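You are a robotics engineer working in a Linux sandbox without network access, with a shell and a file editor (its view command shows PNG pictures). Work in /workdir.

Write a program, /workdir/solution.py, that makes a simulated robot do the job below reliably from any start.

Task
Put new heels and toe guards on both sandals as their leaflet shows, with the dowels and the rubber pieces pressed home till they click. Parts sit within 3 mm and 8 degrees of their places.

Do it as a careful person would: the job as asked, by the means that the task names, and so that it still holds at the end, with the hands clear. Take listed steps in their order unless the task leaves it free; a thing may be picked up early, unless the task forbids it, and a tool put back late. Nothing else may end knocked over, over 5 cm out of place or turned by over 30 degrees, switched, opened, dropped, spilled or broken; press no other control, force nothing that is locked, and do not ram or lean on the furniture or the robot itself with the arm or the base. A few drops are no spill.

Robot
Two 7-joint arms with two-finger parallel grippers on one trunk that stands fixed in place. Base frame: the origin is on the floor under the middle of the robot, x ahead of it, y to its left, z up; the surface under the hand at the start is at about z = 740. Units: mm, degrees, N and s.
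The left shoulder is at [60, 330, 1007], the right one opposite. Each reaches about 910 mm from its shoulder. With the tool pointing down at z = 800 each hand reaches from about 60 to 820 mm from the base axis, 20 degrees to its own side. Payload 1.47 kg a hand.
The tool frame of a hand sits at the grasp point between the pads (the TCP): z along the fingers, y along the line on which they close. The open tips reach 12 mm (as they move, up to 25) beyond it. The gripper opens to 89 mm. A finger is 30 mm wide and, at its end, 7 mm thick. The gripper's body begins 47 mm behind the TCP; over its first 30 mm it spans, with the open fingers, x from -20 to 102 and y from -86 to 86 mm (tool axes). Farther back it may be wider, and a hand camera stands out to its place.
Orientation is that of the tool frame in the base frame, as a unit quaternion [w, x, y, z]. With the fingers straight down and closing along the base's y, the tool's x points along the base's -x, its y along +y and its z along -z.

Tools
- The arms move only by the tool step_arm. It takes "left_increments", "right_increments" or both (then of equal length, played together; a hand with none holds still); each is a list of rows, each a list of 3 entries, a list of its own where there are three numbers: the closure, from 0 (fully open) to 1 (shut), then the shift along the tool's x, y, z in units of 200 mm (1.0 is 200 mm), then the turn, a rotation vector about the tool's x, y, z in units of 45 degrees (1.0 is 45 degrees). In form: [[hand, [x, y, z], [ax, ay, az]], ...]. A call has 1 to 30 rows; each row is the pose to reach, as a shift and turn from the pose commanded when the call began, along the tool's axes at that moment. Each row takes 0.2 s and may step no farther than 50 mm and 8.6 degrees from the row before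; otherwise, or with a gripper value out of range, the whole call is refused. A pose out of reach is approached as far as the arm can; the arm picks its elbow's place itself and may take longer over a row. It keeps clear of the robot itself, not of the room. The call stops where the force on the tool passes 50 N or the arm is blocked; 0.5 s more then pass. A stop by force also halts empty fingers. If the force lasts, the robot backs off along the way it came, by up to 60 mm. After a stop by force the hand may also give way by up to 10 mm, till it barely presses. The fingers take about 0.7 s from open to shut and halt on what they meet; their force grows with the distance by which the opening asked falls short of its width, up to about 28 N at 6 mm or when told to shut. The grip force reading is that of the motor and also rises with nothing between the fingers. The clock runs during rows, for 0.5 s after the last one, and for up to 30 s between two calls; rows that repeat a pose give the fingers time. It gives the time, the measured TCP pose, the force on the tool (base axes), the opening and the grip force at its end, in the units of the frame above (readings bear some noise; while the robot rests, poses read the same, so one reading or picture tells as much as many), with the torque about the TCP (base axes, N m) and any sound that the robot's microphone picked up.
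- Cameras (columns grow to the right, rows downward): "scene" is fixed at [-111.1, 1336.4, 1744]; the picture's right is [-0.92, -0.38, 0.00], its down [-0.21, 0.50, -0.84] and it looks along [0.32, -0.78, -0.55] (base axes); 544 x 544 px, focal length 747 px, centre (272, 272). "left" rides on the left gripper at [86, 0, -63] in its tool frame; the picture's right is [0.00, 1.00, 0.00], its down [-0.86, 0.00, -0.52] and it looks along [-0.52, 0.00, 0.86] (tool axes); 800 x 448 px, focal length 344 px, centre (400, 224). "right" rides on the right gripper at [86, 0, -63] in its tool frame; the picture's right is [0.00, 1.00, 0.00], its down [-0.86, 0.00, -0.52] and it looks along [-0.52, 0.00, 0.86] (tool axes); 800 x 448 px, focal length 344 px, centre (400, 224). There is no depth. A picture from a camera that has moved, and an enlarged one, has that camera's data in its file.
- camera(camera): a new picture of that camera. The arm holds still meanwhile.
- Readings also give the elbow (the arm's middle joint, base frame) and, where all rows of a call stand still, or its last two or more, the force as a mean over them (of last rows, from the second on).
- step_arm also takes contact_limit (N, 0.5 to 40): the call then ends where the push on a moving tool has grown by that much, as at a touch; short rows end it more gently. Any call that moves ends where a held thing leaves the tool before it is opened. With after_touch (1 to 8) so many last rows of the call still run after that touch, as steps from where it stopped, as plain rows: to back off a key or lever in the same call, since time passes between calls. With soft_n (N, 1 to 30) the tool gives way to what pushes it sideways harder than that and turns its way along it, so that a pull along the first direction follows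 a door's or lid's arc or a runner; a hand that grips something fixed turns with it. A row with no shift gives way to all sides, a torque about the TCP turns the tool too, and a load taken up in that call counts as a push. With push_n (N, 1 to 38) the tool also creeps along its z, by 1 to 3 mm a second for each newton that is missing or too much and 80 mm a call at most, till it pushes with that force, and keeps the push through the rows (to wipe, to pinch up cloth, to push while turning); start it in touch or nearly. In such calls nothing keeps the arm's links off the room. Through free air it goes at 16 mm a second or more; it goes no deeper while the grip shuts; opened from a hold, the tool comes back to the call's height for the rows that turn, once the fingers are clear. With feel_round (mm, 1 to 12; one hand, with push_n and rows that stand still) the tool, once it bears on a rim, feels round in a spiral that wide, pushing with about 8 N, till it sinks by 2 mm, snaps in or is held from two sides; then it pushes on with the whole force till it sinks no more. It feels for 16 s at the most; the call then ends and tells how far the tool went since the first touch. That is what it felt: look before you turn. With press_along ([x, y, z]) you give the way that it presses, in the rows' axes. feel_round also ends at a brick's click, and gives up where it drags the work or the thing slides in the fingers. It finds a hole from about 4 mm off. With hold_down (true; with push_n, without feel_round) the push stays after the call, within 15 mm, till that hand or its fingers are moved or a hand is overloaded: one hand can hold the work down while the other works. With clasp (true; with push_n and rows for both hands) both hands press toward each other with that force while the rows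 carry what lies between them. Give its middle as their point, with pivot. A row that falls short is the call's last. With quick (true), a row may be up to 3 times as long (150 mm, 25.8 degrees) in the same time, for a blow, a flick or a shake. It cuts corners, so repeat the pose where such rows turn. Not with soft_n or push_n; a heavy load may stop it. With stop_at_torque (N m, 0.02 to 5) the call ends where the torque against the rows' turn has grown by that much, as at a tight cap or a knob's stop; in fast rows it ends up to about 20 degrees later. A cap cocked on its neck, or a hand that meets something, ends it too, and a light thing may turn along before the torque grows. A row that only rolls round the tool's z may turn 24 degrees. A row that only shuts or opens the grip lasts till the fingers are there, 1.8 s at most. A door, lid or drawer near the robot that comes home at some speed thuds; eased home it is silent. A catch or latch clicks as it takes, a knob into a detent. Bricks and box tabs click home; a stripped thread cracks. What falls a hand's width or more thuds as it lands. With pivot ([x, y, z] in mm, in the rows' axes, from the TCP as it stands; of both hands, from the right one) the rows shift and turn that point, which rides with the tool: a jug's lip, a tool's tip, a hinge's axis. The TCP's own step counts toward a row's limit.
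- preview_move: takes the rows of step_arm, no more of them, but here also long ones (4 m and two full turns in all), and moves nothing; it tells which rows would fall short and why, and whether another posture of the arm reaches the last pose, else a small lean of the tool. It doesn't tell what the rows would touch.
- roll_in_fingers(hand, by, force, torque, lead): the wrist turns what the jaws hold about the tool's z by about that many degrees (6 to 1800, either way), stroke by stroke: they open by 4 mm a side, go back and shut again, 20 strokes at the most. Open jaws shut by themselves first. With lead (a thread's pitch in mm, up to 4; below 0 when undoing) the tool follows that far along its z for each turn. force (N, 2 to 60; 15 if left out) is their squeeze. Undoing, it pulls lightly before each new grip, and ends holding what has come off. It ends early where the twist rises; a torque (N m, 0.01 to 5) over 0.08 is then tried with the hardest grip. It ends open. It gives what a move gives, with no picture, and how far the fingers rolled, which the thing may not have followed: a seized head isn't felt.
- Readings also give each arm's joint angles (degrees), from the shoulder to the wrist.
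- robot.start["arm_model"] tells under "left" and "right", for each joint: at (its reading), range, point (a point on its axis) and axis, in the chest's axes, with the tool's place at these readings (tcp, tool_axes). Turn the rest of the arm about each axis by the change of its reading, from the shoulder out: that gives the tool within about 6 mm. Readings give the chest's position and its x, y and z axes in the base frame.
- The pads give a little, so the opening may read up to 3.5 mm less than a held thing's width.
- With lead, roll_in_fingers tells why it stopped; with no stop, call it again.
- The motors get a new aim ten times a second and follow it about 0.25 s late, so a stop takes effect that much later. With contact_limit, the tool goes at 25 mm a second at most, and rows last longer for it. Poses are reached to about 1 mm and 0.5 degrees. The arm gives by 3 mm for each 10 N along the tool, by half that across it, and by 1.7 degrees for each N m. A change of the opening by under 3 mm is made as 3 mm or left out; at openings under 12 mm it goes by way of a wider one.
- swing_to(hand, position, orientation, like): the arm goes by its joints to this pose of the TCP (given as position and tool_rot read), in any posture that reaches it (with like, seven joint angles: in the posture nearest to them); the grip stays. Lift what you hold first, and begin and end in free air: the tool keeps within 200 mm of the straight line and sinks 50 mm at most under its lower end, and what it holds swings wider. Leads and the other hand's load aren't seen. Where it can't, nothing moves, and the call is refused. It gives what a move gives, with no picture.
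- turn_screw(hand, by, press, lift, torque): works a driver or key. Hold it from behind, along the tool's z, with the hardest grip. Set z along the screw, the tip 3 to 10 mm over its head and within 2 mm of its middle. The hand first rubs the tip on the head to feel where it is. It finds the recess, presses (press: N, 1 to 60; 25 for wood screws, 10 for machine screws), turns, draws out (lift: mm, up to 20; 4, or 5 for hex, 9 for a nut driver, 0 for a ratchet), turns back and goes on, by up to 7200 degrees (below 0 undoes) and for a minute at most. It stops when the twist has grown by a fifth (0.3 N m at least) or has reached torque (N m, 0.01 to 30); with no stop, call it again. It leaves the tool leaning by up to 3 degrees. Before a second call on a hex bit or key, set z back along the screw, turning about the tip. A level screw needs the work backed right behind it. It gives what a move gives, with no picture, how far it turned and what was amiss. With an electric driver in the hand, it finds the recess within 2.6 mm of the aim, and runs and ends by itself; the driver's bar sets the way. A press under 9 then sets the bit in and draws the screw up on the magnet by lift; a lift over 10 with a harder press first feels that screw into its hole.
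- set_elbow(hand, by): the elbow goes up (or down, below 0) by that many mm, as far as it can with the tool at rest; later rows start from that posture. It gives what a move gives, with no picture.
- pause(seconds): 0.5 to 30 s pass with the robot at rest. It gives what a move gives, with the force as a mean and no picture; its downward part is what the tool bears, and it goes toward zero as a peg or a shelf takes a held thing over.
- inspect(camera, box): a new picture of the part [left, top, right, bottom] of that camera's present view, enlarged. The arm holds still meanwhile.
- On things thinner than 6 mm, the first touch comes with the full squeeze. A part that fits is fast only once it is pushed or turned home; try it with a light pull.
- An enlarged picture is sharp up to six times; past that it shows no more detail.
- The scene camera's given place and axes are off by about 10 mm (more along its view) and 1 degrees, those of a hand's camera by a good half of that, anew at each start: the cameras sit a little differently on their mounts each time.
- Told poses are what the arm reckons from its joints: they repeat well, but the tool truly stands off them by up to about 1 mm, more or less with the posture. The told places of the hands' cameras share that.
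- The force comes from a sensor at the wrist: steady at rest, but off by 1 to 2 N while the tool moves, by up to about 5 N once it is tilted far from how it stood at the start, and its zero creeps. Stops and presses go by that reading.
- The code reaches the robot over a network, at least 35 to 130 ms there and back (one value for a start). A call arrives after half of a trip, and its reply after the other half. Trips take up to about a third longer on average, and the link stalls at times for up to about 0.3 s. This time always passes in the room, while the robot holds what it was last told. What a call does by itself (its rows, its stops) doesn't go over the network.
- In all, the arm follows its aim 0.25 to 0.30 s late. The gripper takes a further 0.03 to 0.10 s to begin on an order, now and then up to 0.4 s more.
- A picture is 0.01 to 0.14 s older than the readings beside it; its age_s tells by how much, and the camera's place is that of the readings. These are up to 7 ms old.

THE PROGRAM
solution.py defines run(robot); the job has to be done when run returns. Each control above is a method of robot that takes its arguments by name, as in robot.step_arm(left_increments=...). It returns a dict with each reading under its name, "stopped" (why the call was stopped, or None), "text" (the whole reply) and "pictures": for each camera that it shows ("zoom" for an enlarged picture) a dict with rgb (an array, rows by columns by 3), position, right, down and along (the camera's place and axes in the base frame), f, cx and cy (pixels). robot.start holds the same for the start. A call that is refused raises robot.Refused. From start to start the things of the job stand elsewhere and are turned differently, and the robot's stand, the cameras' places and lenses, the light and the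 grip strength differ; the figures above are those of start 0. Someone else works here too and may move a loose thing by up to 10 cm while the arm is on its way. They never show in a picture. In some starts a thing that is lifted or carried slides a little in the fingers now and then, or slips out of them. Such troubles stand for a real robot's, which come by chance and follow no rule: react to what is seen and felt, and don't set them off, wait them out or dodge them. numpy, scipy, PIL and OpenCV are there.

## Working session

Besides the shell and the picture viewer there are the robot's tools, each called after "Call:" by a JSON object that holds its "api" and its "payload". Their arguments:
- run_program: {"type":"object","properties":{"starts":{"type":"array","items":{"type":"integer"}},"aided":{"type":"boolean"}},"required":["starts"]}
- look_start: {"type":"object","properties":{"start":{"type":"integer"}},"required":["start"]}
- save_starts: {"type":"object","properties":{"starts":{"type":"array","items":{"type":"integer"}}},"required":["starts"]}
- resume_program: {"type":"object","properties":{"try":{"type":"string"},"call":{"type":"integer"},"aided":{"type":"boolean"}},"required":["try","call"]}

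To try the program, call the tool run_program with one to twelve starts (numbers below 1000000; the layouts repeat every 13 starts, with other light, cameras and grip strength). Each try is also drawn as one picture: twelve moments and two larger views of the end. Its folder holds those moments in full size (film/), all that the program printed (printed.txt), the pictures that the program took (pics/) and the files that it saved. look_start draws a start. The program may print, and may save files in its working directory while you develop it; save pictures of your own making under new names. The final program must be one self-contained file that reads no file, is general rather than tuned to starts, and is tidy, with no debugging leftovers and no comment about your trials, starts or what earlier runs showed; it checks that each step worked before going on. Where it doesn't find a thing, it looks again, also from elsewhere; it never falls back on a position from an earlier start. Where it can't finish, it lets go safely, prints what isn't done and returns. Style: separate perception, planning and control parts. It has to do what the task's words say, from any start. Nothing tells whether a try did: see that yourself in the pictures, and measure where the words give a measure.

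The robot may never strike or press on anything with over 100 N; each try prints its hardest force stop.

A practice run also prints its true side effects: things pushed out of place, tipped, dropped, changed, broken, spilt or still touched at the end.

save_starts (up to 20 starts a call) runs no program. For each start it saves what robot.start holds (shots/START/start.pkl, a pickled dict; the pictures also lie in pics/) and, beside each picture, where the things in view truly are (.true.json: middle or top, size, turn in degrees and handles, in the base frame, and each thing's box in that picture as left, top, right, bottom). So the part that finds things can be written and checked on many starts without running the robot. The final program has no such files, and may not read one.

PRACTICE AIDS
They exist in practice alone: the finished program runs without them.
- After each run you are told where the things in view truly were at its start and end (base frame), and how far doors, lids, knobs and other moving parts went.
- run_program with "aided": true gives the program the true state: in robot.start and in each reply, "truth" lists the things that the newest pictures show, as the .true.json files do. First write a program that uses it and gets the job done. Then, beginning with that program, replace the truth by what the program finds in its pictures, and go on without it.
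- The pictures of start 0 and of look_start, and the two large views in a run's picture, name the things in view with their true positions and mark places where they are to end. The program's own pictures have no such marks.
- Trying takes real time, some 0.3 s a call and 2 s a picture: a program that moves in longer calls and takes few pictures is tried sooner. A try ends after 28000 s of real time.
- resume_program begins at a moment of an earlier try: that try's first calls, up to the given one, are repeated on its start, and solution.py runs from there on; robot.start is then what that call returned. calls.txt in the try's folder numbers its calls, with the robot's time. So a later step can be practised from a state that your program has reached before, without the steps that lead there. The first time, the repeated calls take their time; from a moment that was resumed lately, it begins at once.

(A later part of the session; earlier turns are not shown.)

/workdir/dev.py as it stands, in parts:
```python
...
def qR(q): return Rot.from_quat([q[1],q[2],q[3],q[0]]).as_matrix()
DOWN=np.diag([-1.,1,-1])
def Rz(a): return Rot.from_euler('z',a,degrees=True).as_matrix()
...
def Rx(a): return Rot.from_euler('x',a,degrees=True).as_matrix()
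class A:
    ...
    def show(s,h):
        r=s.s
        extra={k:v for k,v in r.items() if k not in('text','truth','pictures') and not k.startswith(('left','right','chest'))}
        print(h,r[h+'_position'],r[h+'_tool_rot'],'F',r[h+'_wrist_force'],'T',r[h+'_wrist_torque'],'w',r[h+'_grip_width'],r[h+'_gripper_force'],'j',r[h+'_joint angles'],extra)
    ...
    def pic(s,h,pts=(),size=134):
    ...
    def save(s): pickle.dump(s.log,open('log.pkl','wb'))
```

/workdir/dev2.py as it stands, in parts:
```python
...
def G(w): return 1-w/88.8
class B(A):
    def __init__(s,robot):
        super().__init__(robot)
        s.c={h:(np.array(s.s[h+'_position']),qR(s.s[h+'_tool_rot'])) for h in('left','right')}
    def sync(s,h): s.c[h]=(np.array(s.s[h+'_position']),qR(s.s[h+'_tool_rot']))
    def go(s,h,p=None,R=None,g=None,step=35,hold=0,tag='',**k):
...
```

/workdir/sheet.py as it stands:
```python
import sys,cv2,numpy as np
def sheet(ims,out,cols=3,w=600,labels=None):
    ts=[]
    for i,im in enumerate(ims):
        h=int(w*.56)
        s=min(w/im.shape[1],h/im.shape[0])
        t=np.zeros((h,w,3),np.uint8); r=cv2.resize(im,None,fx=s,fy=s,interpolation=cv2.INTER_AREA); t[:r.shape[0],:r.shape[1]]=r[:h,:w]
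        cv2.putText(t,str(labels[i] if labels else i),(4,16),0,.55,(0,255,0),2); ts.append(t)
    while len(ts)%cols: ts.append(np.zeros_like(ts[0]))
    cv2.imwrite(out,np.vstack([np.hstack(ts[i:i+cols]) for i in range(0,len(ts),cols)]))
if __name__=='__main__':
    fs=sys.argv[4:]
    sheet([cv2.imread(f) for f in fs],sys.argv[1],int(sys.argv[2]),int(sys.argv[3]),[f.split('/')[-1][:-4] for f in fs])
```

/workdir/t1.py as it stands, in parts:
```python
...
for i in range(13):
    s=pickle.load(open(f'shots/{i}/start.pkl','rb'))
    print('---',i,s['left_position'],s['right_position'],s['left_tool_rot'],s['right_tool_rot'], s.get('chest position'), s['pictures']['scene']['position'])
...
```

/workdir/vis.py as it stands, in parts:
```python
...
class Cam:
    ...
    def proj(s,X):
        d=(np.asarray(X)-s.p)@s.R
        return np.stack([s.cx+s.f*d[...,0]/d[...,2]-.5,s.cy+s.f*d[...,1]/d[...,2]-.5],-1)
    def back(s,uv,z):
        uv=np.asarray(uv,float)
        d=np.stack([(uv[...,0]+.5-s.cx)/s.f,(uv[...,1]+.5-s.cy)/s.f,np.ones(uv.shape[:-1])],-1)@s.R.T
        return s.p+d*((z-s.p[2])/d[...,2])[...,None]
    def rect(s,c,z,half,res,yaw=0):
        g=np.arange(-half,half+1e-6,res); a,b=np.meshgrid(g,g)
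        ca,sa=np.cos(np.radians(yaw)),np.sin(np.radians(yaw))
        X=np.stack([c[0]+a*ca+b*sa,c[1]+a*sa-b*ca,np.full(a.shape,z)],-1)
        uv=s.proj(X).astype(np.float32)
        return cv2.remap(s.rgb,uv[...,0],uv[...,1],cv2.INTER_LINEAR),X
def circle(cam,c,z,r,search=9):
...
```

View /workdir/pics/s.png

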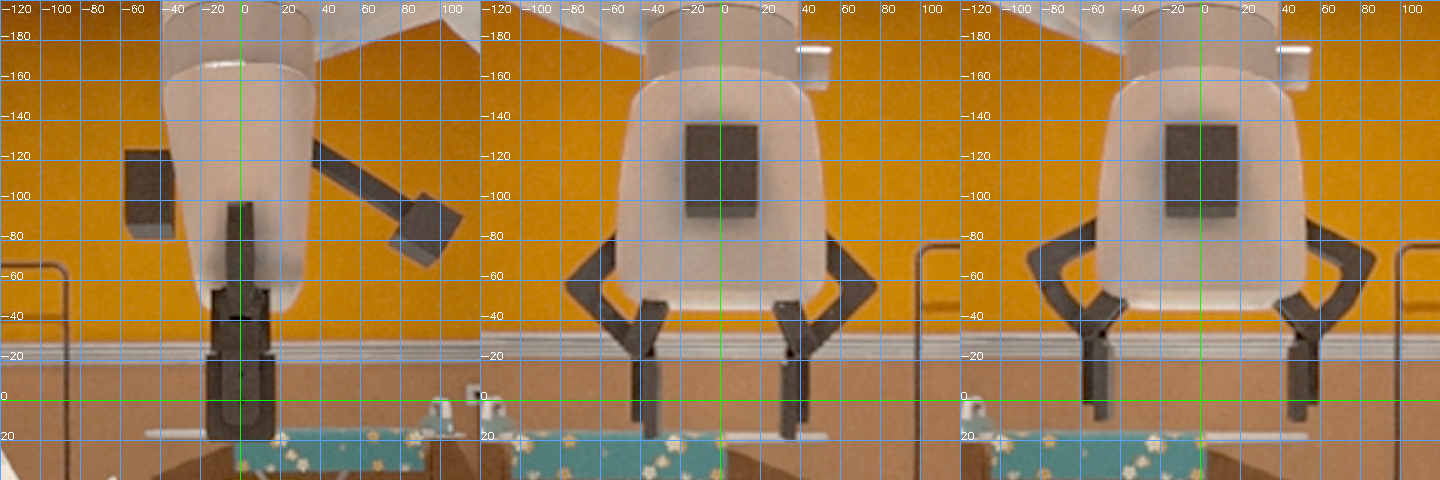

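Call:
{"api": "run_program", "payload": {"starts": [0]}}

```text
start 0: the program ran to its end; ended at 74 s after 54 calls; force stops 0; side effects: none; picture: runs/008_start0/film.png
truly, at the start (base frame, mm): heel lift middle [288.0, 224.0, 744.0], turned -175.0 degrees; heel block middle [456.0, 162.0, 755.0], turned 76.0 degrees; heel lift middle [375.0, 205.0, 744.0], turned -89.0 degrees; heel block middle [554.0, 141.0, 755.0], turned -158.0 degrees; dowel middle [287.0, 84.0, 773.0], turned -107.0 degrees; dowel middle [274.0, 41.0, 773.0], turned -107.0 degrees; heel tip middle [467.0, -194.0, 745.0], turned 81.0 degrees; toe guard middle [254.0, -150.0, 745.0], turned -116.0 degrees; dowel middle [261.0, -3.0, 773.0], turned -107.0 degrees; dowel middle [248.0, -46.0, 773.0], turned -107.0 degrees; heel tip middle [565.0, -199.0, 745.0], turned 15.0 degrees; toe guard middle [377.0, -165.0, 745.0], turned -108.0 degrees; sandal leaflet middle [730.0, -22.0, 873.0], turned -91.0 degrees; dowel block middle [267.0, 19.0, 751.0], turned -107.0 degrees; phone middle [410.0, 350.0, 779.0], turned -90.0 degrees; foam cover middle [480.0, 315.0, 766.0], turned -90.0 degrees
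truly, at the end (base frame, mm): heel lift middle [288.0, 224.0, 744.0], turned -175.0 degrees; heel block middle [456.0, 162.0, 755.0], turned 76.0 degrees; heel lift middle [375.0, 205.0, 744.0], turned -89.0 degrees; heel block middle [554.0, 141.0, 755.0], turned -158.0 degrees; dowel middle [287.0, 84.0, 773.0], turned -107.0 degrees; dowel middle [274.0, 41.0, 773.0], turned -107.0 degrees; heel tip middle [467.0, -194.0, 745.0], turned 81.0 degrees; toe guard middle [254.0, -150.0, 745.0], turned -116.0 degrees; dowel middle [261.0, -3.0, 773.0], turned -107.0 degrees; dowel middle [248.0, -46.0, 773.0], turned -107.0 degrees; heel tip middle [565.0, -199.0, 745.0], turned 15.0 degrees; toe guard middle [377.0, -165.0, 745.0], turned -108.0 degrees; dowel block middle [267.0, 19.0, 751.0], turned -107.0 degrees; battery pack middle [300.0, 350.0, 751.0], turned -90.0 degrees; phone middle [410.0, 350.0, 779.0], turned -90.0 degrees; foam cover middle [480.0, 315.0, 766.0], turned -90.0 degrees
 1.6 [343.0, 330.1, 1099.9] e [ 0.   0.1 -0.1] [-0.2  0.  -0.1] F [0.5, -0.2, 0.0] w 88.8 []
 3.2 [399.7, -9.5, 950.4] e [-0.3  0.5  0.4] [-0.1 -0.1  0. ] F [-0.2, 0.0, 0.1] w 88.8 []
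 6.3 [380.2, -10.3, 929.9] e [ 0.2 -0.3 -0.1] [-0.2 -0.   0.1] F [-0.1, 0.0, 0.4] w 88.8 []
 9.5 [380.4, -9.9, 929.8] e [ 0.4  0.1 -0.2] [ 0.2  0.1 -0.2] F [-0.2, 0.0, 0.1] w 88.8 []
 12.6 [380.0, -10.2, 930.1] e [ 0.  -0.2  0.1] [ 0.2  0.1 -0.2] F [0.0, -0.2, 0.2] w 88.8 []
 15.7 [400.1, -10.0, 960.2] e [0.1 0.  0.2] [ 0.   0.2 -0.1] F [-0.8, 0.0, 0.0] w 88.8 []
 18.9 [469.5, -9.7, 960.1] e [-0.5  0.3  0.1] [ 0.2  0.2 -0.2] F [-0.2, 0.0, 0.3] w 88.8 []
 21.9 [470.7, -10.0, 960.8] e [0.7 0.  0.8] [ 0.1 -0.1  0.2] F [0.2, -0.3, 0.4] w 88.8 []
 23.8 [349.7, -9.8, 960.0] e [-0.3  0.2  0. ] [0.1 0.1 0.1] F [0.6, 0.2, 0.2] w 88.8 []
 25.9 [555.7, -70.5, 920.4] e [ 0.7 -0.5  0.4] [0.1 0.2 0.1] F [0.2, -0.1, 0.6] w 88.8 []
 29.2 [555.0, -70.0, 920.1] e [0.  0.  0.1] [ 0.2 -0.1 -0.2] F [0.0, 0.0, 0.3] w 88.8 []
 32.4 [555.3, -70.4, 920.2] e [ 0.3 -0.4  0.2] [ 0.   0.  -0.3] F [0.1, -0.8, 0.4] w 88.8 []
 35.6 [554.8, -70.3, 920.0] e [-0.2 -0.3  0. ] [ 0.  -0.2 -0. ] F [-0.2, -0.2, 0.4] w 88.8 []
 40.0 [500.3, -70.0, 999.6] e [ 0.3  0.  -0.4] [-0.1 -0.1  0. ] F [-0.3, -0.2, 0.5] w 88.8 []
 44.4 [558.0, -70.7, 999.8] e [-2.  -0.7 -0.2] [-0.5 -0.5 -2.7] F [-0.7, -0.4, 0.5] w 88.8 []
 48.7 [467.0, -297.6, 951.3] e [-13.    2.4   1.3] [-0.4 -0.5 -3.2] F [-0.2, -0.1, 0.2] w 88.8 []
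 52.8 [465.9, -327.4, 901.6] e [-14.1   2.6   1.6] [-0.6 -0.3 -2.8] F [-0.4, -0.1, 0.4] w 88.8 []
 54.6 [467.6, -298.2, 882.1] e [-12.4   1.8   2.1] [-0.6 -0.4 -2.9] F [-0.8, -0.7, 0.0] w 88.8 []
 59.2 [467.3, -296.8, 951.5] e [-12.7   3.2   1.5] [-0.7 -0.5 -2.8] F [-0.2, -0.2, 0.6] w 88.8 []
 63.5 [500.3, -213.6, 900.4] e [-8.7  0.4  0.4] [-0.7 -0.5 -3. ] F [0.1, -0.5, 0.3] w 88.8 []
 65.0 [411.8, -179.7, 900.1] e [-7.2  5.3  0.1] [-0.7 -0.5 -2.9] F [0.2, -0.3, 0.6] w 88.8 []
 67.1 [384.8, -322.8, 1001.0] e [-15.2   7.2   1. ] [-0.7 -0.5 -2.9] F [-0.4, 0.2, 0.4] w 88.8 []
 69.7 [497.7, 172.2, 899.9] e [-0.3  0.2 -0.1] [0.  0.3 0. ] F [-0.1, 0.1, -0.3] w 88.8 []
 71.1 [416.5, 214.2, 899.4] e [-0.5 -0.8 -0.6] [-0.2 -0.1  0.1] F [0.3, -0.2, -0.2] w 88.8 []
 73.3 [310.2, 18.8, 920.0] e [ 0.2 -0.2  0. ] [0.  0.  0.1] F [0.3, 0.0, -0.3] w 88.8 []
```

```bash
cd /workdir; cat > t6.py <<'E'
from vis import *
np.set_printoptions(suppress=True,linewidth=150)
log=pickle.load(open('runs/008_start0/log.pkl','rb'))
Z=[p for h,s,p in log[:7]]
obs=[]
Y=(-80.4,-58.4,39.5,61.5)
for k,p in enumerate(Z):
    cam=Cam(p)
    for j,y in enumerate(Y):
        u,v=cam.proj([380,y,815])
        m=12*cam.f/np.linalg.norm(cam.p-[380,y,815])
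        if not(m<u<800-m and m<v<448-m): continue
        e=circle(cam,[380,y],815,5.25,9); 
        P=cam.back(e,815); rr=np.linalg.norm(P-P.mean(0),axis=1)
        if rr.std()<.3: obs.append((k,j,e))
def res(x,per=False):
    out=[]
    for k,j,e in obs:
        P=Cam(Z[k],x[:6]).back(e,x[14]); 
        out.append(np.linalg.norm(P[:,:2]-x[6+2*j:8+2*j],axis=1)-x[15])
        if per: print(k,j,(P.mean(0)[:2]-x[6+2*j:8+2*j]).round(2),end=' | ')
    return np.concatenate(out+[x[:3]/5*.3,x[3:6]/.6*.3])
r=least_squares(res,[0]*6+[379,Y[0],379,Y[1],379,Y[2],379,Y[3],815,5.3],loss='soft_l1',f_scale=.2)
print(r.x.round(2),np.median(abs(r.fun))); res(r.x,True)
np.save('calR.npy',r.x[:6])
cal={'right':r.x[:6],'left':np.load('calL.npy')}
print(); print([(i,h,int(p['f'])) for i,(h,s,p) in enumerate(log)])
def grid(cam,c,z,half,res,yaw=0,st=10):
    im,X=cam.rect(c,z,half,res,yaw); im=(255*(im/255.)**.7).astype(np.uint8)
    n=im.shape[0]
    for v in np.arange(-half,half+1,st):
        k=int(round((v+half)/res)); col=(0,255,0) if v==0 else (60,140,255)
        for q in np.arange(-half,half+1,st):
            cv2.drawMarker(im,(k,int(round((q+half)/res))),col,cv2.MARKER_CROSS,5,1)
    return im
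C=lambda i:Cam(log[i][2],cal[log[i][0]])
ims=[grid(C(i),[554,-69.5],862,20,.1,0,5) for i in (8,10,12,14)]
cv2.imwrite('pics/s.png',np.hstack(ims)[...,::-1])
E
python3 t6.py
```

```text
[ -1.99  -2.14   3.83  -0.23   0.22  -0.32 381.56 -80.78 381.53 -58.98 381.4   38.41 381.37  60.33 815.72   5.04] 0.12536909774883487
0 0 [0.05 0.08] | 0 1 [0.01 0.02] | 0 2 [ 0.1  -0.08] | 0 3 [ 0.09 -0.04] | 1 0 [0.05 0.26] | 1 1 [0.06 0.26] | 1 2 [-0.    0.12] | 1 3 [0.   0.01] | 2 0 [-0.05  0.01] | 2 1 [-0.05  0.04] | 2 2 [-0.09 -0.03] | 2 3 [-0.12 -0.12] | 3 0 [ 0.12 -0.13] | 3 1 [ 0.09 -0.13] | 3 2 [-0.01  0.  ] | 3 3 [-0.05  0.06] | 4 0 [-0.1  -0.13] | 4 1 [-0.09 -0.03] | 4 2 [-0.04  0.04] | 4 3 [-0.   0.1] | 5 0 [-0.02 -0.1 ] | 5 1 [-0.02 -0.11] | 5 2 [-0.03 -0.22] | 5 3 [ 0.02 -0.12] | 6 0 [-0.06  0.09] | 6 1 [-0.02  0.07] | 6 2 [0.13 0.19] | 6 3 [0.17 0.25] | 
[(0, 'right', 344), (1, 'right', 344), (2, 'right', 344), (3, 'right', 344), (4, 'right', 344), (5, 'right', 344), (6, 'right', 344), (7, 'right', 344), (8, 'right', 1376), (9, 'right', 344), (10, 'right', 1376), (11, 'right', 344), (12, 'right', 1376), (13, 'right', 344), (14, 'right', 1376), (15, 'right', 344), (16, 'right', 344), (17, 'right', 917), (18, 'right', 917), (19, 'right', 344), (20, 'right', 1195), (21, 'right', 344), (22, 'right', 1195), (23, 'left', 344), (24, 'left', 1058), (25, 'left', 344), (26, 'left', 1056), (27, 'left', 344), (28, 'left', 688)]
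```

View /workdir/pics/s.png

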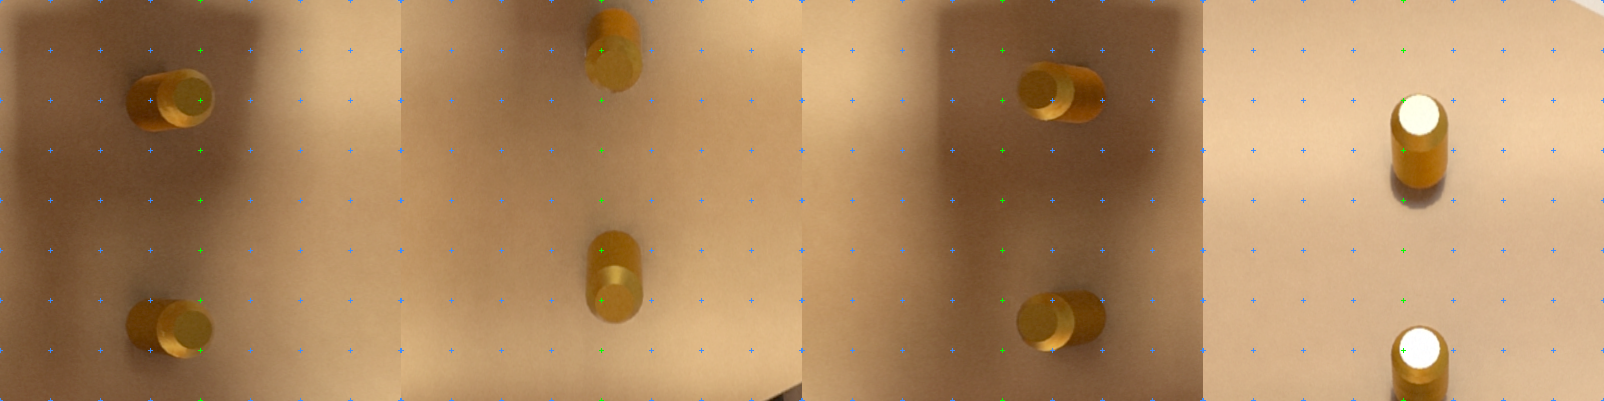

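```bash
cd /workdir; cat > t7.py <<'E'
from vis import *
log=pickle.load(open('runs/008_start0/log.pkl','rb'))
cal={'right':np.load('calR.npy'),'left':np.load('calL.npy')}
def grid(cam,c,z,half,res,yaw=0,st=10,g=.6):
    im,X=cam.rect(c,z,half,res,yaw); im=(255*(im/255.)**g).astype(np.uint8)
    for v in np.arange(-half,half+1,st):
        k=int(round((v+half)/res)); 
        for q in np.arange(-half,half+1,st):
            cv2.drawMarker(im,(k,int(round((q+half)/res))),(0,255,0) if v==0 or q==0 else (60,140,255),cv2.MARKER_CROSS,5,1)
    return im
C=lambda i:Cam(log[i][2],cal[log[i][0]])
if __name__=='__main__':
  ims=[grid(C(20),[468,-194],750.7,35,.125,81,5),grid(C(22),[378,-165],750.7,35,.125,-108,5),grid(C(24),[456,162],769.5,35,.125,76,5),grid(C(26),[375,205],747.5,35,.125,-89,5)]
  b=grid(C(15),[470,-10],845,140,.25,0,10,.8)[:1122,:1122]
  A=np.vstack([np.hstack(ims[:2]),np.hstack(ims[2:])])[:1121]
  cv2.imwrite('pics/s.png',np.hstack([A,b[:,:,:][:,:]])[...,::-1])
E
python3 t7.py; python3 sheet.py pics/s2.png 2 700 $(ls runs/008_start0/pics/*zoom.png | sed -n '5,6p')
```

```text
(no output)
```

View /workdir/pics/s.png

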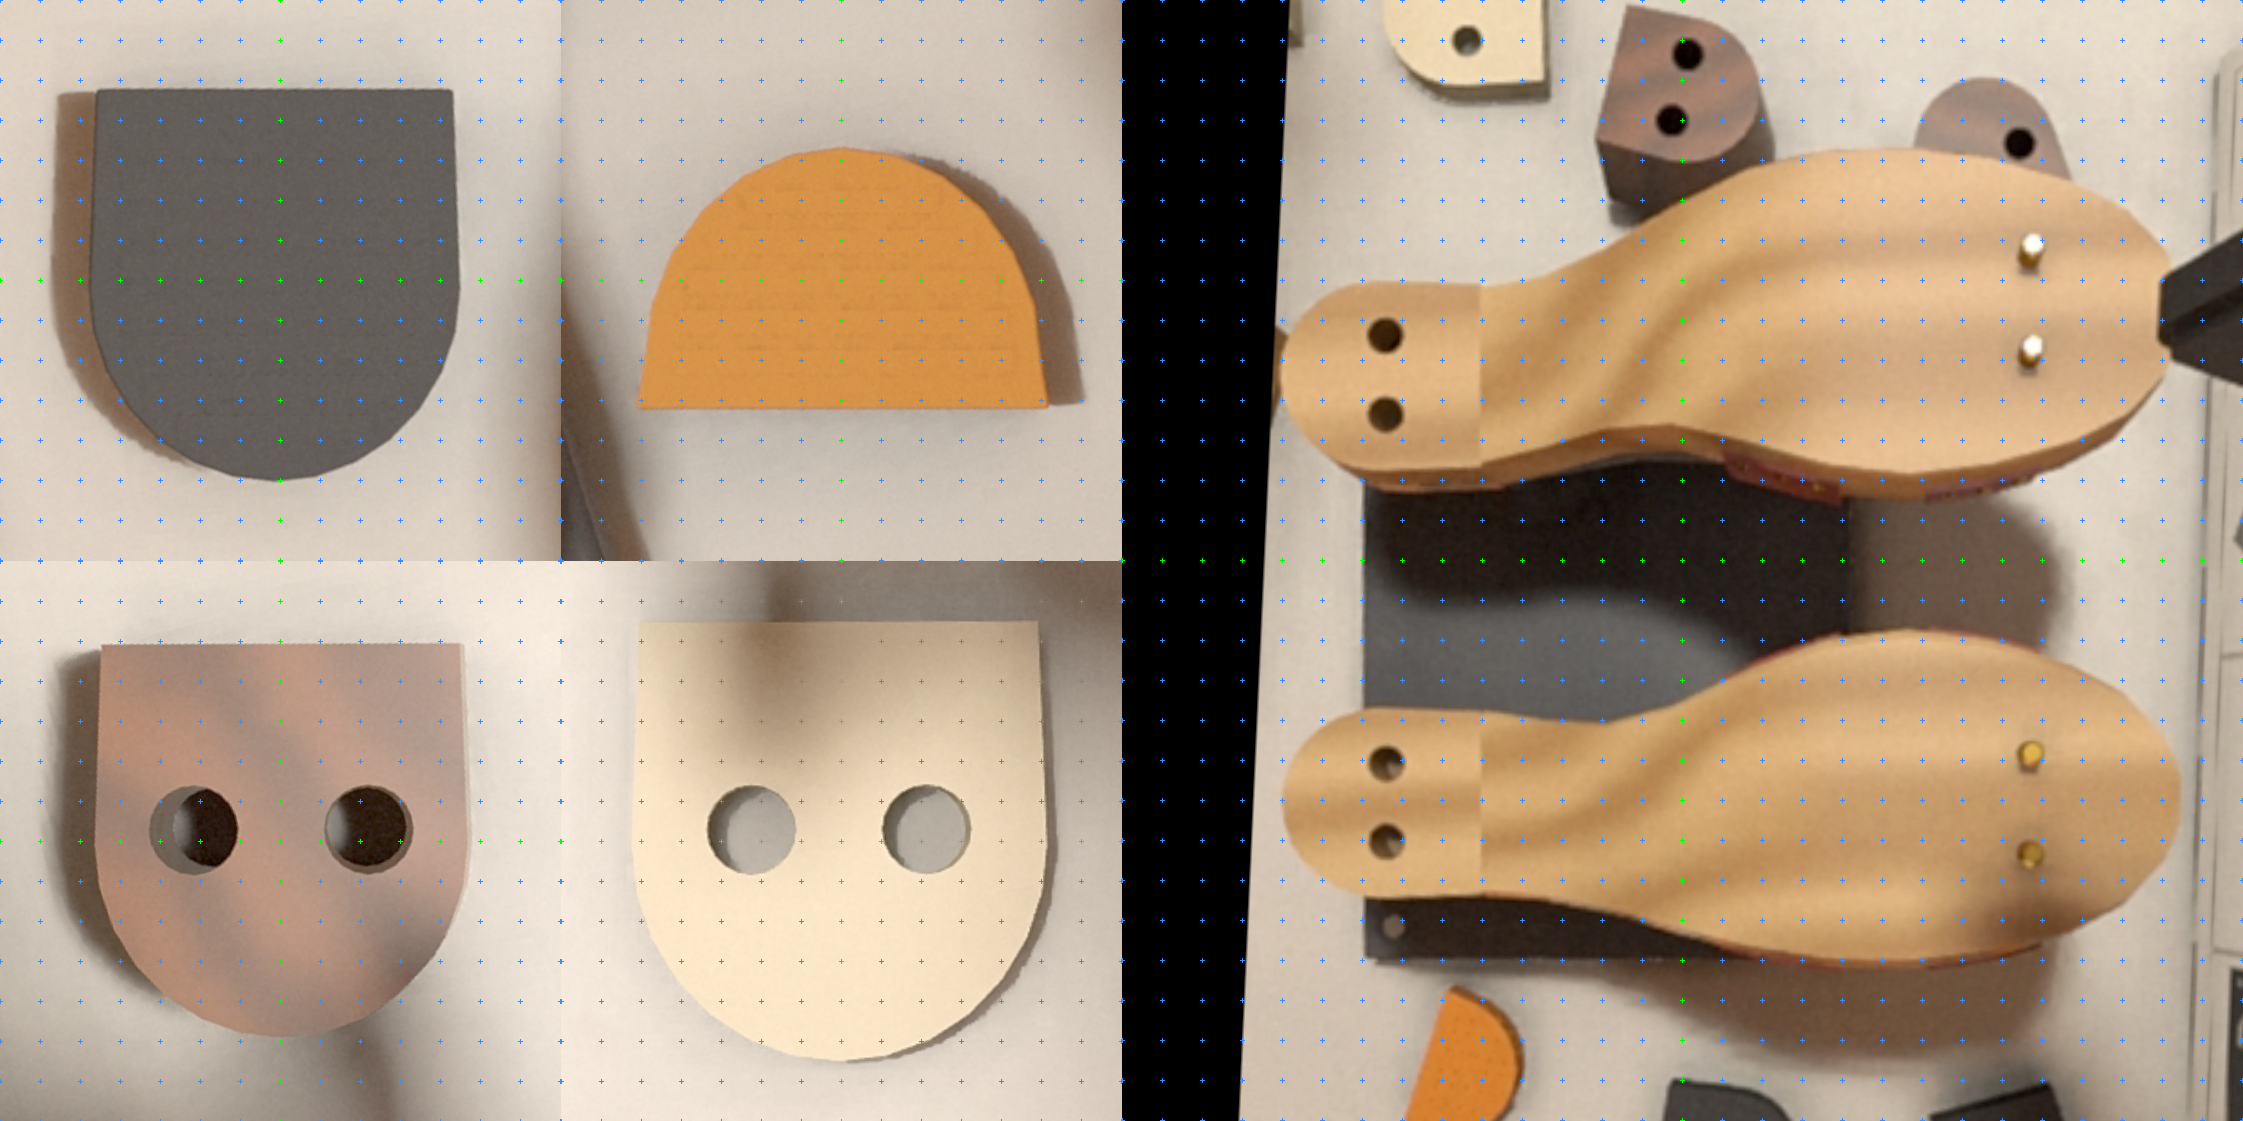

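View /workdir/pics/s2.png

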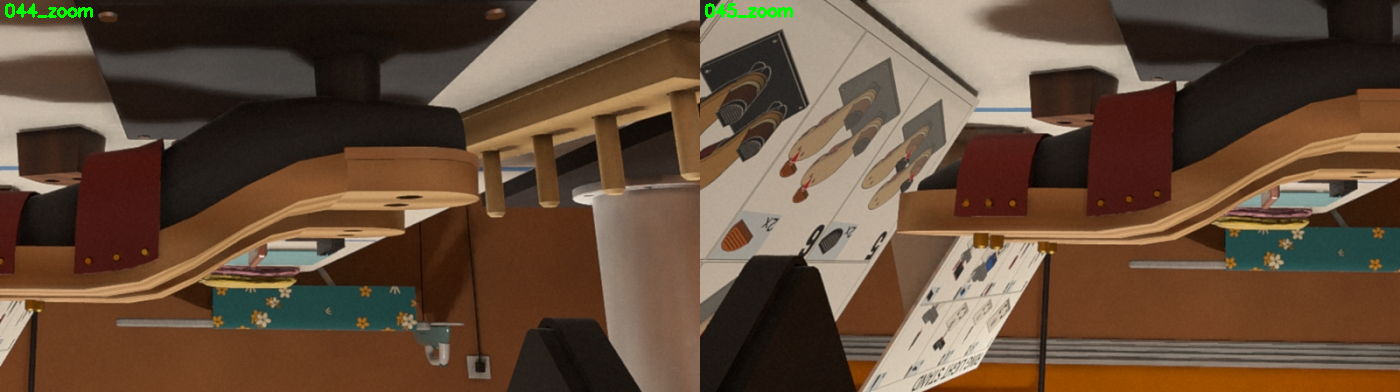

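```bash
cd /workdir; cat > t8.py <<'E'
from t7 import *
from dev import qR
np.set_printoptions(suppress=True,linewidth=170,precision=2)
def outline(cam,c,z,yaw,ch):
    res=.05; im,X=cam.rect(c,z,35,res,yaw); im=im.astype(np.float32)
    f=ch(im); ins=np.median(f[600:800,690:710]); 
    return f,ins
specs={'tip':(C(20),[468,-194],750.3,81,lambda i:i[...,0],lambda f,a:f<a+18),
 'guard':(C(22),[378,-165],750.3,-108,lambda i:(i[...,0]-i[...,2])/(i[...,0]+i[...,2]),lambda f,a:f>a*.8),
 'lift':(C(26),[375,205],747.6,-89,lambda i:(i[...,1]-i[...,2])/(i[...,1]+i[...,2]),lambda f,a:f>a*.75)}
for k,(cam,c,z,yaw,ch,th) in specs.items():
    f,a=outline(cam,c,z,yaw,ch); f=ndi.gaussian_filter(f,1.5)
    m=ndi.binary_opening(th(f,a),iterations=8); lab,_=ndi.label(m); m=ndi.binary_fill_holes(lab==lab[700,700])
    cn=max(cv2.findContours(m.astype(np.uint8),0,1)[0],key=len)
    p=(cv2.approxPolyDP(cv2.convexHull(cn),1.6,True)[:,0]-700)*.05
    print(k,p.tolist().__repr__().replace('0000000000000','').replace('9999999999999','')[:0], np.round(p,1).tolist())
for i in range(13):
    s=pickle.load(open(f'shots/{i}/start.pkl','rb'))
    o=[]
    for h in('left','right'):
        R=qR(s[h+'_tool_rot']); p=s['pictures'][h]
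        o+= [R.T@(p['position']-s[h+'_position']),R.T@p['along'],p['f'],p['rgb'].shape]
    print(i,*o)
E
python3 t8.py
cat > solution.py <<'E'
import sys; sys.path.insert(0,'/workdir')
from dev2 import *
def run(robot):
    a=B(robot); L='left'; R='right'
    a.go(L,[400,150,1000],Rz(90)@DOWN); a.go(L,[400,150,1000],Rz(180)@DOWN);a.go(L,[400,150,1000],Rz(270)@DOWN)
    a.go(L,[400,100,1000],Rx(-55)@Rz(270)@DOWN)
    for X,yaw,w,th in (([378.5,-165],-108,33,-108),([468,-194],81,49,-99)):
        a.go(R,[X[0],X[1],900],Rz(th/2)@DOWN,G(w+16))
        a.go(R,[X[0],X[1],820],Rz(th)@DOWN)
        a.go(R,[X[0],X[1],766 if w<40 else 764.5],step=5,contact_limit=4)
        a.go(R,g=1)
        a.go(R,[X[0],X[1],820])
        a.pic(R,[[X[0],X[1],800]],400)
        a.go(R,[400,-170,1000])
        a.go(R,[400,-170,1000],Rz(-90)@DOWN)
        a.go(R,[400,-100,1000],Rx(75)@Rz(-90)@DOWN)
        a.pic(L,[[400,-78,994]],140)
        a.go(R,[400,-170,1000],Rz(-90)@DOWN)
        a.go(R,[X[0],X[1],820],Rz(th)@DOWN)
        a.go(R,[X[0],X[1],766 if w<40 else 764.5],step=5,contact_limit=4)
        a.go(R,g=G(w+16))
        a.go(R,[X[0],X[1],900])
    a.save()
E
```

```text
tip  [[21.0, -23.8], [21.5, -23.4], [22.4, 1.0], [21.8, 6.4], [20.1, 11.5], [17.4, 15.9], [13.6, 19.9], [10.6, 21.9], [9.0, 22.8], [4.1, 24.5], [-0.2, 25.0], [-1.2, 25.0], [-5.9, 24.5], [-10.6, 22.8], [-12.2, 22.0], [-15.4, 20.0], [-19.1, 16.1], [-20.9, 13.3], [-22.0, 11.2], [-23.6, 6.6], [-24.2, 1.0], [-24.4, -2.9], [-23.4, -21.3], [-23.1, -23.2], [-22.5, -23.8], [-21.6, -23.8]]
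guard  [[24.4, 2.8], [26.0, 14.0], [26.0, 15.2], [25.5, 15.7], [25.2, 15.8], [-24.7, 15.9], [-25.3, 15.4], [-23.6, 3.2], [-21.1, -3.2], [-17.4, -8.4], [-12.3, -12.8], [-10.4, -13.7], [-6.1, -15.6], [0.0, -16.4], [3.7, -16.0], [6.6, -15.6], [11.6, -13.8], [13.4, -12.9], [16.2, -10.6], [18.1, -9.0], [21.7, -4.0], [22.6, -2.0]]
lift  [[34.6, -35.0], [35.0, -34.6], [35.0, -25.6], [25.5, 10.0], [24.7, 12.0], [23.6, 14.2], [22.1, 16.8], [21.7, 17.3], [16.8, 22.2], [12.4, 25.2], [6.8, 27.0], [4.1, 27.4], [0.8, 27.6], [-6.1, 26.7], [-11.6, 24.7], [-13.6, 23.5], [-16.3, 21.5], [-18.5, 19.4], [-20.7, 17.0], [-22.6, 14.0], [-23.9, 11.4], [-25.4, 7.0], [-25.6, 5.6], [-26.1, 1.3], [-26.1, -1.8], [-25.3, -26.8], [-24.8, -27.3], [-10.0, -35.0]]
0 [ 86.    0.7 -63.1] [-0.52  0.    0.86] 344.1 (448, 800, 3) [ 85.07  -1.   -63.57] [-0.52  0.    0.86] 344.1 (448, 800, 3)
1 [ 85.6   0.1 -62.9] [-0.52  0.    0.86] 344.1 (448, 800, 3) [ 86.3  -1.1 -62.8] [-0.52  0.    0.86] 344.1 (448, 800, 3)
2 [ 86.7   0.1 -62.8] [-0.52  0.    0.86] 344.1 (448, 800, 3) [ 85.21   1.16 -63.3 ] [-0.52  0.    0.86] 344.1 (448, 800, 3)
3 [ 85.8    0.43 -62.9 ] [-0.52 -0.    0.86] 344.1 (448, 800, 3) [ 85.5  -0.9 -63.9] [-0.52 -0.    0.86] 344.1 (448, 800, 3)
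4 [ 86.57   0.13 -62.87] [-0.52  0.    0.86] 344.1 (448, 800, 3) [ 86.1   0.9 -63.3] [-0.52  0.    0.86] 344.1 (448, 800, 3)
5 [ 85.5  -0.6 -62.6] [-0.52 -0.    0.86] 344.1 (448, 800, 3) [ 87.6   -0.85 -63.3 ] [-0.52 -0.    0.86] 344.1 (448, 800, 3)
6 [ 85.7  -0.6 -62.4] [-0.52  0.    0.86] 344.1 (448, 800, 3) [ 87.9   -0.08 -63.5 ] [-0.52  0.    0.86] 344.1 (448, 800, 3)
7 [ 85.8  -0.5 -62.9] [-0.52 -0.    0.86] 344.1 (448, 800, 3) [ 90.1  -0.  -61.7] [-0.52  0.    0.86] 344.1 (448, 800, 3)
8 [ 85.8  -0.4 -63.2] [-0.52 -0.    0.86] 344.1 (448, 800, 3) [ 87.47  -0.4  -63.28] [-0.52 -0.    0.86] 344.1 (448, 800, 3)
9 [ 86.6   0.2 -62.9] [-0.52  0.    0.86] 344.1 (448, 800, 3) [ 84.67   0.3  -63.37] [-0.52  0.    0.86] 344.1 (448, 800, 3)
10 [ 86.25  -0.55 -62.75] [-0.52 -0.    0.86] 344.1 (448, 800, 3) [ 87.37   0.18 -63.57] [-0.52 -0.    0.86] 344.1 (448, 800, 3)
11 [ 86.45  -0.2  -63.05] [-0.52  0.    0.86] 344.1 (448, 800, 3) [ 86.     1.13 -62.2 ] [-0.52  0.    0.86] 344.1 (448, 800, 3)
12 [ 85.17   0.5  -62.87] [-0.52 -0.    0.86] 344.1 (448, 800, 3) [ 85.9  -1.8 -63.4] [-0.52 -0.    0.85] 344.1 (448, 800, 3)
```

Call:
{"api": "run_program", "payload": {"starts": [0]}}

```text
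start 0: the program ran to its end; ended at 61 s after 38 calls; force stops 0; side effects: none; picture: runs/009_start0/film.png
truly, at the start (base frame, mm): heel lift middle [288.0, 224.0, 744.0], turned -175.0 degrees; heel block middle [456.0, 162.0, 755.0], turned 76.0 degrees; heel lift middle [375.0, 205.0, 744.0], turned -89.0 degrees; heel block middle [554.0, 141.0, 755.0], turned -158.0 degrees; dowel middle [287.0, 84.0, 773.0], turned -107.0 degrees; dowel middle [274.0, 41.0, 773.0], turned -107.0 degrees; heel tip middle [467.0, -194.0, 745.0], turned 81.0 degrees; toe guard middle [254.0, -150.0, 745.0], turned -116.0 degrees; dowel middle [261.0, -3.0, 773.0], turned -107.0 degrees; dowel middle [248.0, -46.0, 773.0], turned -107.0 degrees; heel tip middle [565.0, -199.0, 745.0], turned 15.0 degrees; toe guard middle [377.0, -165.0, 745.0], turned -108.0 degrees; sandal leaflet middle [730.0, -22.0, 873.0], turned -91.0 degrees; dowel block middle [267.0, 19.0, 751.0], turned -107.0 degrees; phone middle [410.0, 350.0, 779.0], turned -90.0 degrees; foam cover middle [480.0, 315.0, 766.0], turned -90.0 degrees
truly, at the end (base frame, mm): heel lift middle [288.0, 224.0, 744.0], turned -175.0 degrees; heel block middle [456.0, 162.0, 755.0], turned 76.0 degrees; heel lift middle [375.0, 205.0, 744.0], turned -89.0 degrees; heel block middle [554.0, 141.0, 755.0], turned -158.0 degrees; dowel middle [287.0, 84.0, 773.0], turned -107.0 degrees; dowel middle [274.0, 41.0, 773.0], turned -107.0 degrees; heel tip middle [467.0, -194.0, 745.0], turned 81.0 degrees; toe guard middle [254.0, -150.0, 745.0], turned -116.0 degrees; dowel middle [261.0, -3.0, 773.0], turned -107.0 degrees; dowel middle [248.0, -46.0, 773.0], turned -107.0 degrees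; heel tip middle [565.0, -199.0, 745.0], turned 15.0 degrees; toe guard middle [378.0, -165.0, 745.0], turned -108.0 degrees; dowel block middle [267.0, 19.0, 751.0], turned -107.0 degrees; sandal leaflet middle [730.0, -22.0, 873.0], turned -91.0 degrees; foam cover middle [480.0, 315.0, 766.0], turned -90.0 degrees; phone middle [410.0, 350.0, 779.0], turned -90.0 degrees
0.1, 0.1, 0.6] w 48.7 []
 15.1 [378.0, -165.2, 819.6] e [-0.5 -0.2 -0.4] [-0.   0.3  0. ] F [-0.1, 0.0, 0.4] w 48.7 []
 17.9 [378.4, -165.3, 765.5] e [-0.1 -0.3 -0.5] [0.  0.2 0.2] F [-0.1, -0.1, 0.1] w 48.7 []
 19.1 [378.2, -165.4, 765.5] e [-0.3 -0.4 -0.5] [0.  0.2 0. ] F [0.0, -0.2, 0.3] w 31.6 []
 20.3 [378.2, -165.5, 820.0] e [-0.3 -0.5  0. ] [0.  0.2 0. ] F [-0.1, -0.1, 0.0] w 31.6 []
 22.3 [400.2, -170.0, 999.7] e [ 0.2  0.  -0.3] [0.  0.2 0. ] F [0.1, 0.3, 0.3] w 31.6 []
 23.6 [400.2, -169.8, 999.6] e [ 0.2  0.2 -0.4] [-0.1  0.1 -0. ] F [0.0, 0.0, 0.1] w 31.6 []
 26.3 [399.8, -99.8, 999.5] e [-0.2  0.2 -0.5] [ 0.   0.2 -0.1] F [-1.1, -1.0, 0.1] w 31.6 []
 29.1 [400.6, -169.6, 1000.3] e [0.6 0.4 0.3] [ 0.1 -0.2 -0.1] F [0.0, 0.0, 0.4] w 31.6 []
 31.0 [378.3, -165.1, 819.5] e [-0.2 -0.1 -0.5] [-0.  -0.2 -0.2] F [-0.1, -0.2, 0.0] w 31.6 []
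 33.8 [378.4, -165.1, 765.8] e [-0.1 -0.1 -0.2] [ 0.  -0.3 -0.1] F [-0.1, -0.1, 0.2] w 31.6 []
 34.9 [378.4, -165.1, 765.8] e [-0.1 -0.1 -0.2] [-0.  -0.2 -0.1] F [-0.1, -0.1, 0.4] w 48.7 []
 36.3 [378.2, -164.9, 899.7] e [-0.3  0.1 -0.3] [-0.  -0.2 -0.1] F [-0.3, -0.1, 0.0] w 48.7 []
 38.5 [468.0, -193.6, 899.6] e [ 0.   0.4 -0.4] [ 0.   0.1 -0. ] F [-0.2, 0.0, 0.0] w 64.7 []
 40.5 [468.0, -193.9, 819.9] e [ 0.   0.1 -0.1] [ 0.1  0.2 -0. ] F [0.0, -0.3, 0.5] w 64.7 []
 43.0 [468.8, -193.8, 786.6] e [ 0.8  0.2 22.1] [0.3 0.2 0.1] F [-0.1, -0.1, 0.5] w 64.7 ["stopped in row 9 (right hand): the force on the tool changed by as much as was asked; the commanded pose now lies on the row's line, as far along as t"]
 44.2 [467.8, -194.4, 786.2] e [-0.2 -0.4 21.7] [0.3 0.2 0.1] F [-0.2, -0.2, 0.3] w 0.0 []
 45.2 [468.1, -194.4, 841.7] e [ 0.1 -0.4 21.7] [0.2 0.1 0.1] F [-0.5, 0.0, 0.8] w 0.0 []
 47.2 [399.4, -170.3, 1021.9] e [-0.6 -0.3 21.9] [ 0.3 -0.   0.1] F [-0.2, -0.2, 0.6] w 0.0 []
 48.2 [400.3, -169.6, 1021.5] e [ 0.3  0.4 21.5] [ 0.2  0.2 -0. ] F [0.0, -0.3, 0.4] w 0.0 []
 50.9 [400.1, -99.8, 1021.5] e [ 0.1  0.2 21.5] [ 0.  -0.   0.2] F [-1.4, -1.2, 0.1] w 0.0 []
 53.7 [400.6, -170.4, 1022.3] e [ 0.6 -0.4 22.3] [ 0.3  0.  -0.2] F [0.0, -0.1, 0.7] w 0.0 []
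 55.5 [468.5, -194.1, 841.9] e [ 0.5 -0.1 21.9] [0.2 0.1 0.1] F [-0.1, 0.1, 0.9] w 0.0 []
 58.5 [468.3, -194.0, 786.6] e [ 0.3  0.  22.1] [0.2 0.1 0.1] F [-0.2, -0.1, 0.4] w 0.0 []
 59.9 [468.4, -194.1, 786.6] e [ 0.4 -0.1 22.1] [0.2 0.1 0.1] F [-0.2, -0.2, 0.4] w 65.2 []
 61.3 [467.8, -194.5, 922.0] e [-0.2 -0.5 22. ] [ 0.2 -0.   0.1] F [-0.4, -0.4, 0.3] w 65.2 []
```

```bash
cd /workdir; cat > t9.py <<'E'
from vis import *
from dev import qR
import sys
np.set_printoptions(suppress=True,linewidth=170,precision=2)
log=pickle.load(open(sys.argv[1]+'/log.pkl','rb'))
cal={'right':np.load('calR.npy'),'left':np.load('calL.npy')}
for h,s,p in log:
    R=qR(s[h+'_tool_rot']); print(h,R.T@(p['position']-s[h+'_position']),end=';')
h,s,p=log[3]; cam=Cam(p,cal[h]); P=np.array(s['right_position']);R=qR(s['right_tool_rot'])
a,b=np.meshgrid(np.arange(-35,35,.1),np.arange(-35,35,.1))
L=np.stack([a,b,0*a+float(sys.argv[2])],-1)
uv=cam.proj(P+L@R.T).astype(np.float32)
im=cv2.remap(p['rgb'],uv[...,0],uv[...,1],cv2.INTER_CUBIC)
im=(255*(im/im.max())**.5).astype(np.uint8)
z=log[1][2]['rgb']
cv2.imwrite('pics/s.png',np.hstack([im,np.vstack([z,np.zeros((252,800,3),np.uint8)])])[...,::-1])
E
python3 t9.py runs/009_start0 25.5
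```

```text
right [ 86.2    1.17 -63.44];right [ 86.2    1.17 -63.54];left [ 86.77   0.02 -63.29];left [ 86.9    0.02 -63.31];right [ 86.14   1.39 -63.85];right [ 86.23   1.37 -63.65];left [ 86.9    0.12 -63.31];left [ 86.82   0.02 -63.37];
```

View /workdir/pics/s.png

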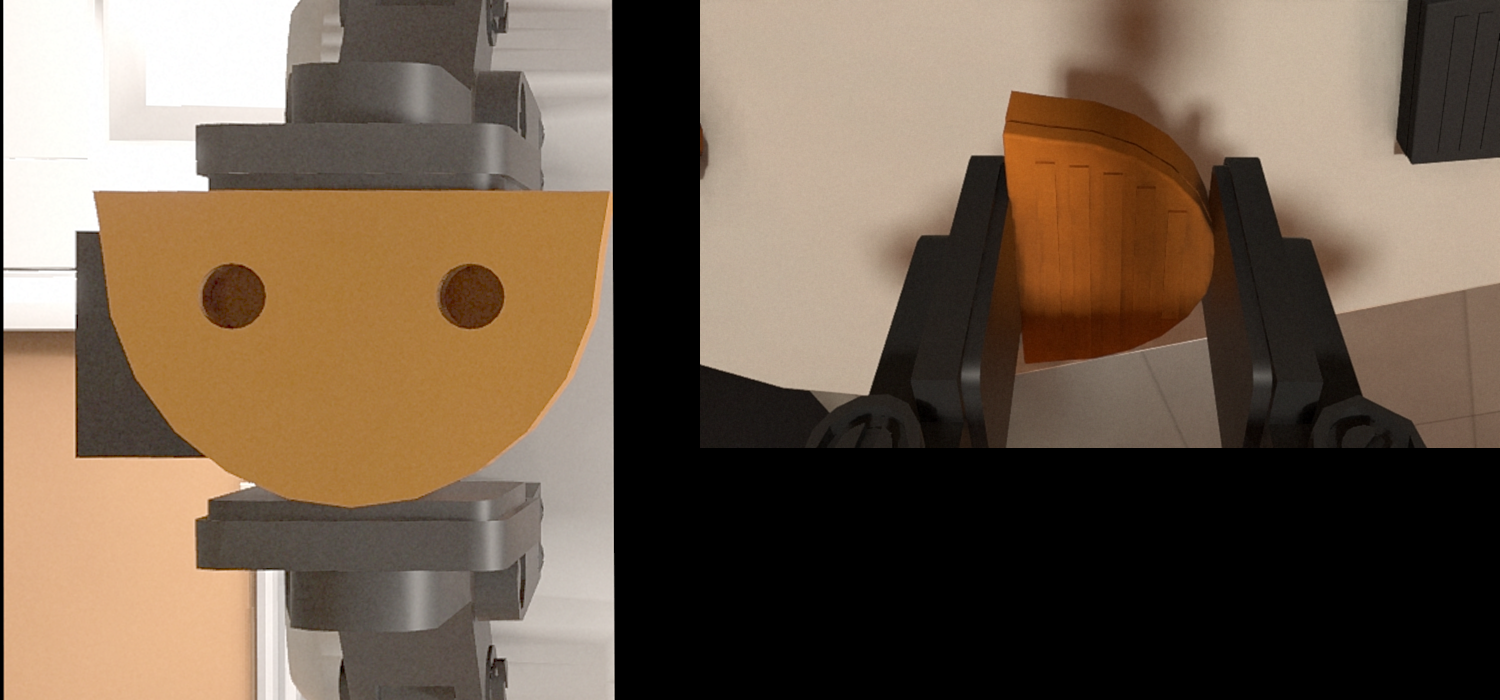

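```bash
cd /workdir; cat > t10.py <<'E'
from vis import *
from dev import qR
np.set_printoptions(suppress=True,linewidth=170,precision=2)
for run in('003','008'):
  log=pickle.load(open(f'runs/{run}_start0/log.pkl','rb'))
  for h,s,p in log:
    if p['f']>400: continue
    R=qR(s[h+'_tool_rot']); Rc=np.array([p['right'],p['down'],p['along']]).T
    M=np.array([[0,1,0],[-.8562,0,-.5167],[-.5167,0,.8562]]).T
    Rt=Rc@M.T
    d=p['position']-s[h+'_position']
    print(h,np.array(s[h+'_position']),'th',round(np.degrees(np.arctan2(-R[1,0],-R[0,0]))),Rt.T@d,'base',d-Rt@[86,0,-63],'rot',Rot.from_matrix(Rt@R.T).as_rotvec(degrees=True))
E
python3 t10.py
```

```text
left [ 378.8   47.9 1000.6] th 0 [ 86.23   0.56 -62.76] base [-0.23  0.55 -0.24] rot [0.05 0.03 0.  ]
left [379.4  48.  899.8] th 0 [ 86.23   0.55 -62.75] base [-0.24  0.55 -0.24] rot [0.03 0.03 0.01]
left [378.7  47.9 919.5] th 60 [ 85.31   0.27 -62.91] base [ 0.11  0.74 -0.09] rot [ 0.04 -0.01  0.03]
left [379.7  47.8 920.4] th -60 [ 86.91   0.69 -62.72] base [ 0.15  1.12 -0.29] rot [0.03 0.01 0.01]
left [378.8  48.2 940.2] th -90 [ 86.79  -0.08 -62.81] base [-0.08  0.78 -0.19] rot [ 0.02 -0.03  0.04]
left [469.3  47.6 960.8] th 0 [ 85.48   0.75 -62.73] base [ 0.32  0.75 -0.49] rot [-0.   -0.05 -0.02]
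left [551.7  47.8 919.4] th 0 [ 86.01   0.77 -62.72] base [-0.    0.77 -0.29] rot [ 0.02 -0.04  0.03]
left [540.3  48.2 939.3] th 60 [ 85.55   0.27 -62.97] base [-0.01  0.53 -0.04] rot [ 0.12 -0.1   0.12]
left [539.9  47.7 940.6] th -60 [ 86.74   0.43 -62.87] base [-0.    0.85 -0.14] rot [ 0.13 -0.03  0.06]
left [456.3 190.  859.3] th 0 [ 85.86   0.77 -63.04] base [0.13 0.76 0.05] rot [ 0.09 -0.03  0.03]
left [280.   59.9 879.9] th 0 [ 85.75   0.59 -63.14] base [0.25 0.58 0.14] rot [ 0.06  0.   -0.  ]
left [445.6 244.5 934.2] th -58 [ 86.53   0.87 -63.02] base [ 0.49  0.85 -0.25] rot [ 0.11 -0.05  0.12]
right [ 419.4 -220.2  850.6] th 0 [ 85.04  -0.57 -63.4 ] base [ 0.98 -0.56  0.38] rot [ 0.09 -0.02  0.04]
right [399.7  -9.5 950.4] th 0 [ 85.14  -0.75 -63.08] base [ 0.86 -0.75  0.08] rot [0.11 0.06 0.04]
right [380.2 -10.3 929.9] th -90 [ 85.46   1.27 -63.56] base [ 1.27 -0.55  0.56] rot [ 0.12  0.08 -0.04]
right [380.4  -9.9 929.8] th 180 [ 87.     0.78 -63.59] base [ 0.99 -0.78  0.58] rot [-0.03  0.07  0.1 ]
right [380.  -10.2 930.1] th 90 [ 86.77  -0.93 -63.45] base [ 0.93 -0.77  0.44] rot [0.05 0.1  0.01]
right [400.1 -10.  960.2] th 180 [ 86.54   1.08 -62.85] base [ 0.55 -1.08  0.04] rot [-0.    0.06  0.02]
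right [470.7 -10.  960.8] th 0 [ 85.23  -0.7  -63.76] base [ 1.06 -0.7   0.27] rot [ 0.01  0.05 -0.11]
right [349.7  -9.8 960. ] th 0 [ 85.37  -0.86 -62.94] base [ 0.64 -0.84  0.09] rot [ 0.12 -0.    0.1 ]
right [555.7 -70.5 920.4] th 0 [ 85.18  -0.66 -62.87] base [ 0.83 -0.67 -0.14] rot [ 0.02 -0.07 -0.05]
right [555.  -70.  920.1] th -90 [ 85.78   1.31 -63.3 ] base [ 1.31 -0.24  0.3 ] rot [0.09 0.06 0.16]
right [555.3 -70.4 920.2] th 180 [ 87.48   0.66 -63.58] base [ 1.47 -0.68  0.56] rot [0.07 0.11 0.05]
right [554.8 -70.3 920. ] th 90 [ 86.81  -0.89 -63.52] base [ 0.89 -0.81  0.52] rot [0.08 0.05 0.15]
right [558.  -70.7 999.8] th -3 [ 84.86  -1.3  -63.99] base [ 1.41 -1.36  0.3 ] rot [ 0.04 -0.02 -0.07]
right [ 467.6 -298.2  882.1] th 88 [ 86.5   -0.9  -64.07] base [ 0.85 -1.13  0.42] rot [0.15 0.02 0.03]
right [ 500.3 -213.6  900.4] th -3 [ 85.84  -0.07 -64.22] base [ 0.74 -0.1   0.98] rot [0.17 0.02 0.23]
right [ 411.8 -179.7  900.1] th -3 [ 85.27  -0.56 -63.85] base [ 1.03 -0.61  0.38] rot [0.1  0.02 0.05]
left [497.7 172.2 899.9] th 0 [ 85.86   0.59 -63.39] base [0.31 0.59 0.27] rot [-0.02 -0.17  0.04]
left [416.5 214.2 899.4] th 0 [ 86.12   0.84 -63.23] base [0.01 0.84 0.25] rot [0.15 0.07 0.02]
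left [310.2  18.8 920. ] th 0 [ 86.18   0.49 -62.9 ] base [-0.21  0.48  0.  ] rot [ 0.    0.03 -0.07]
```

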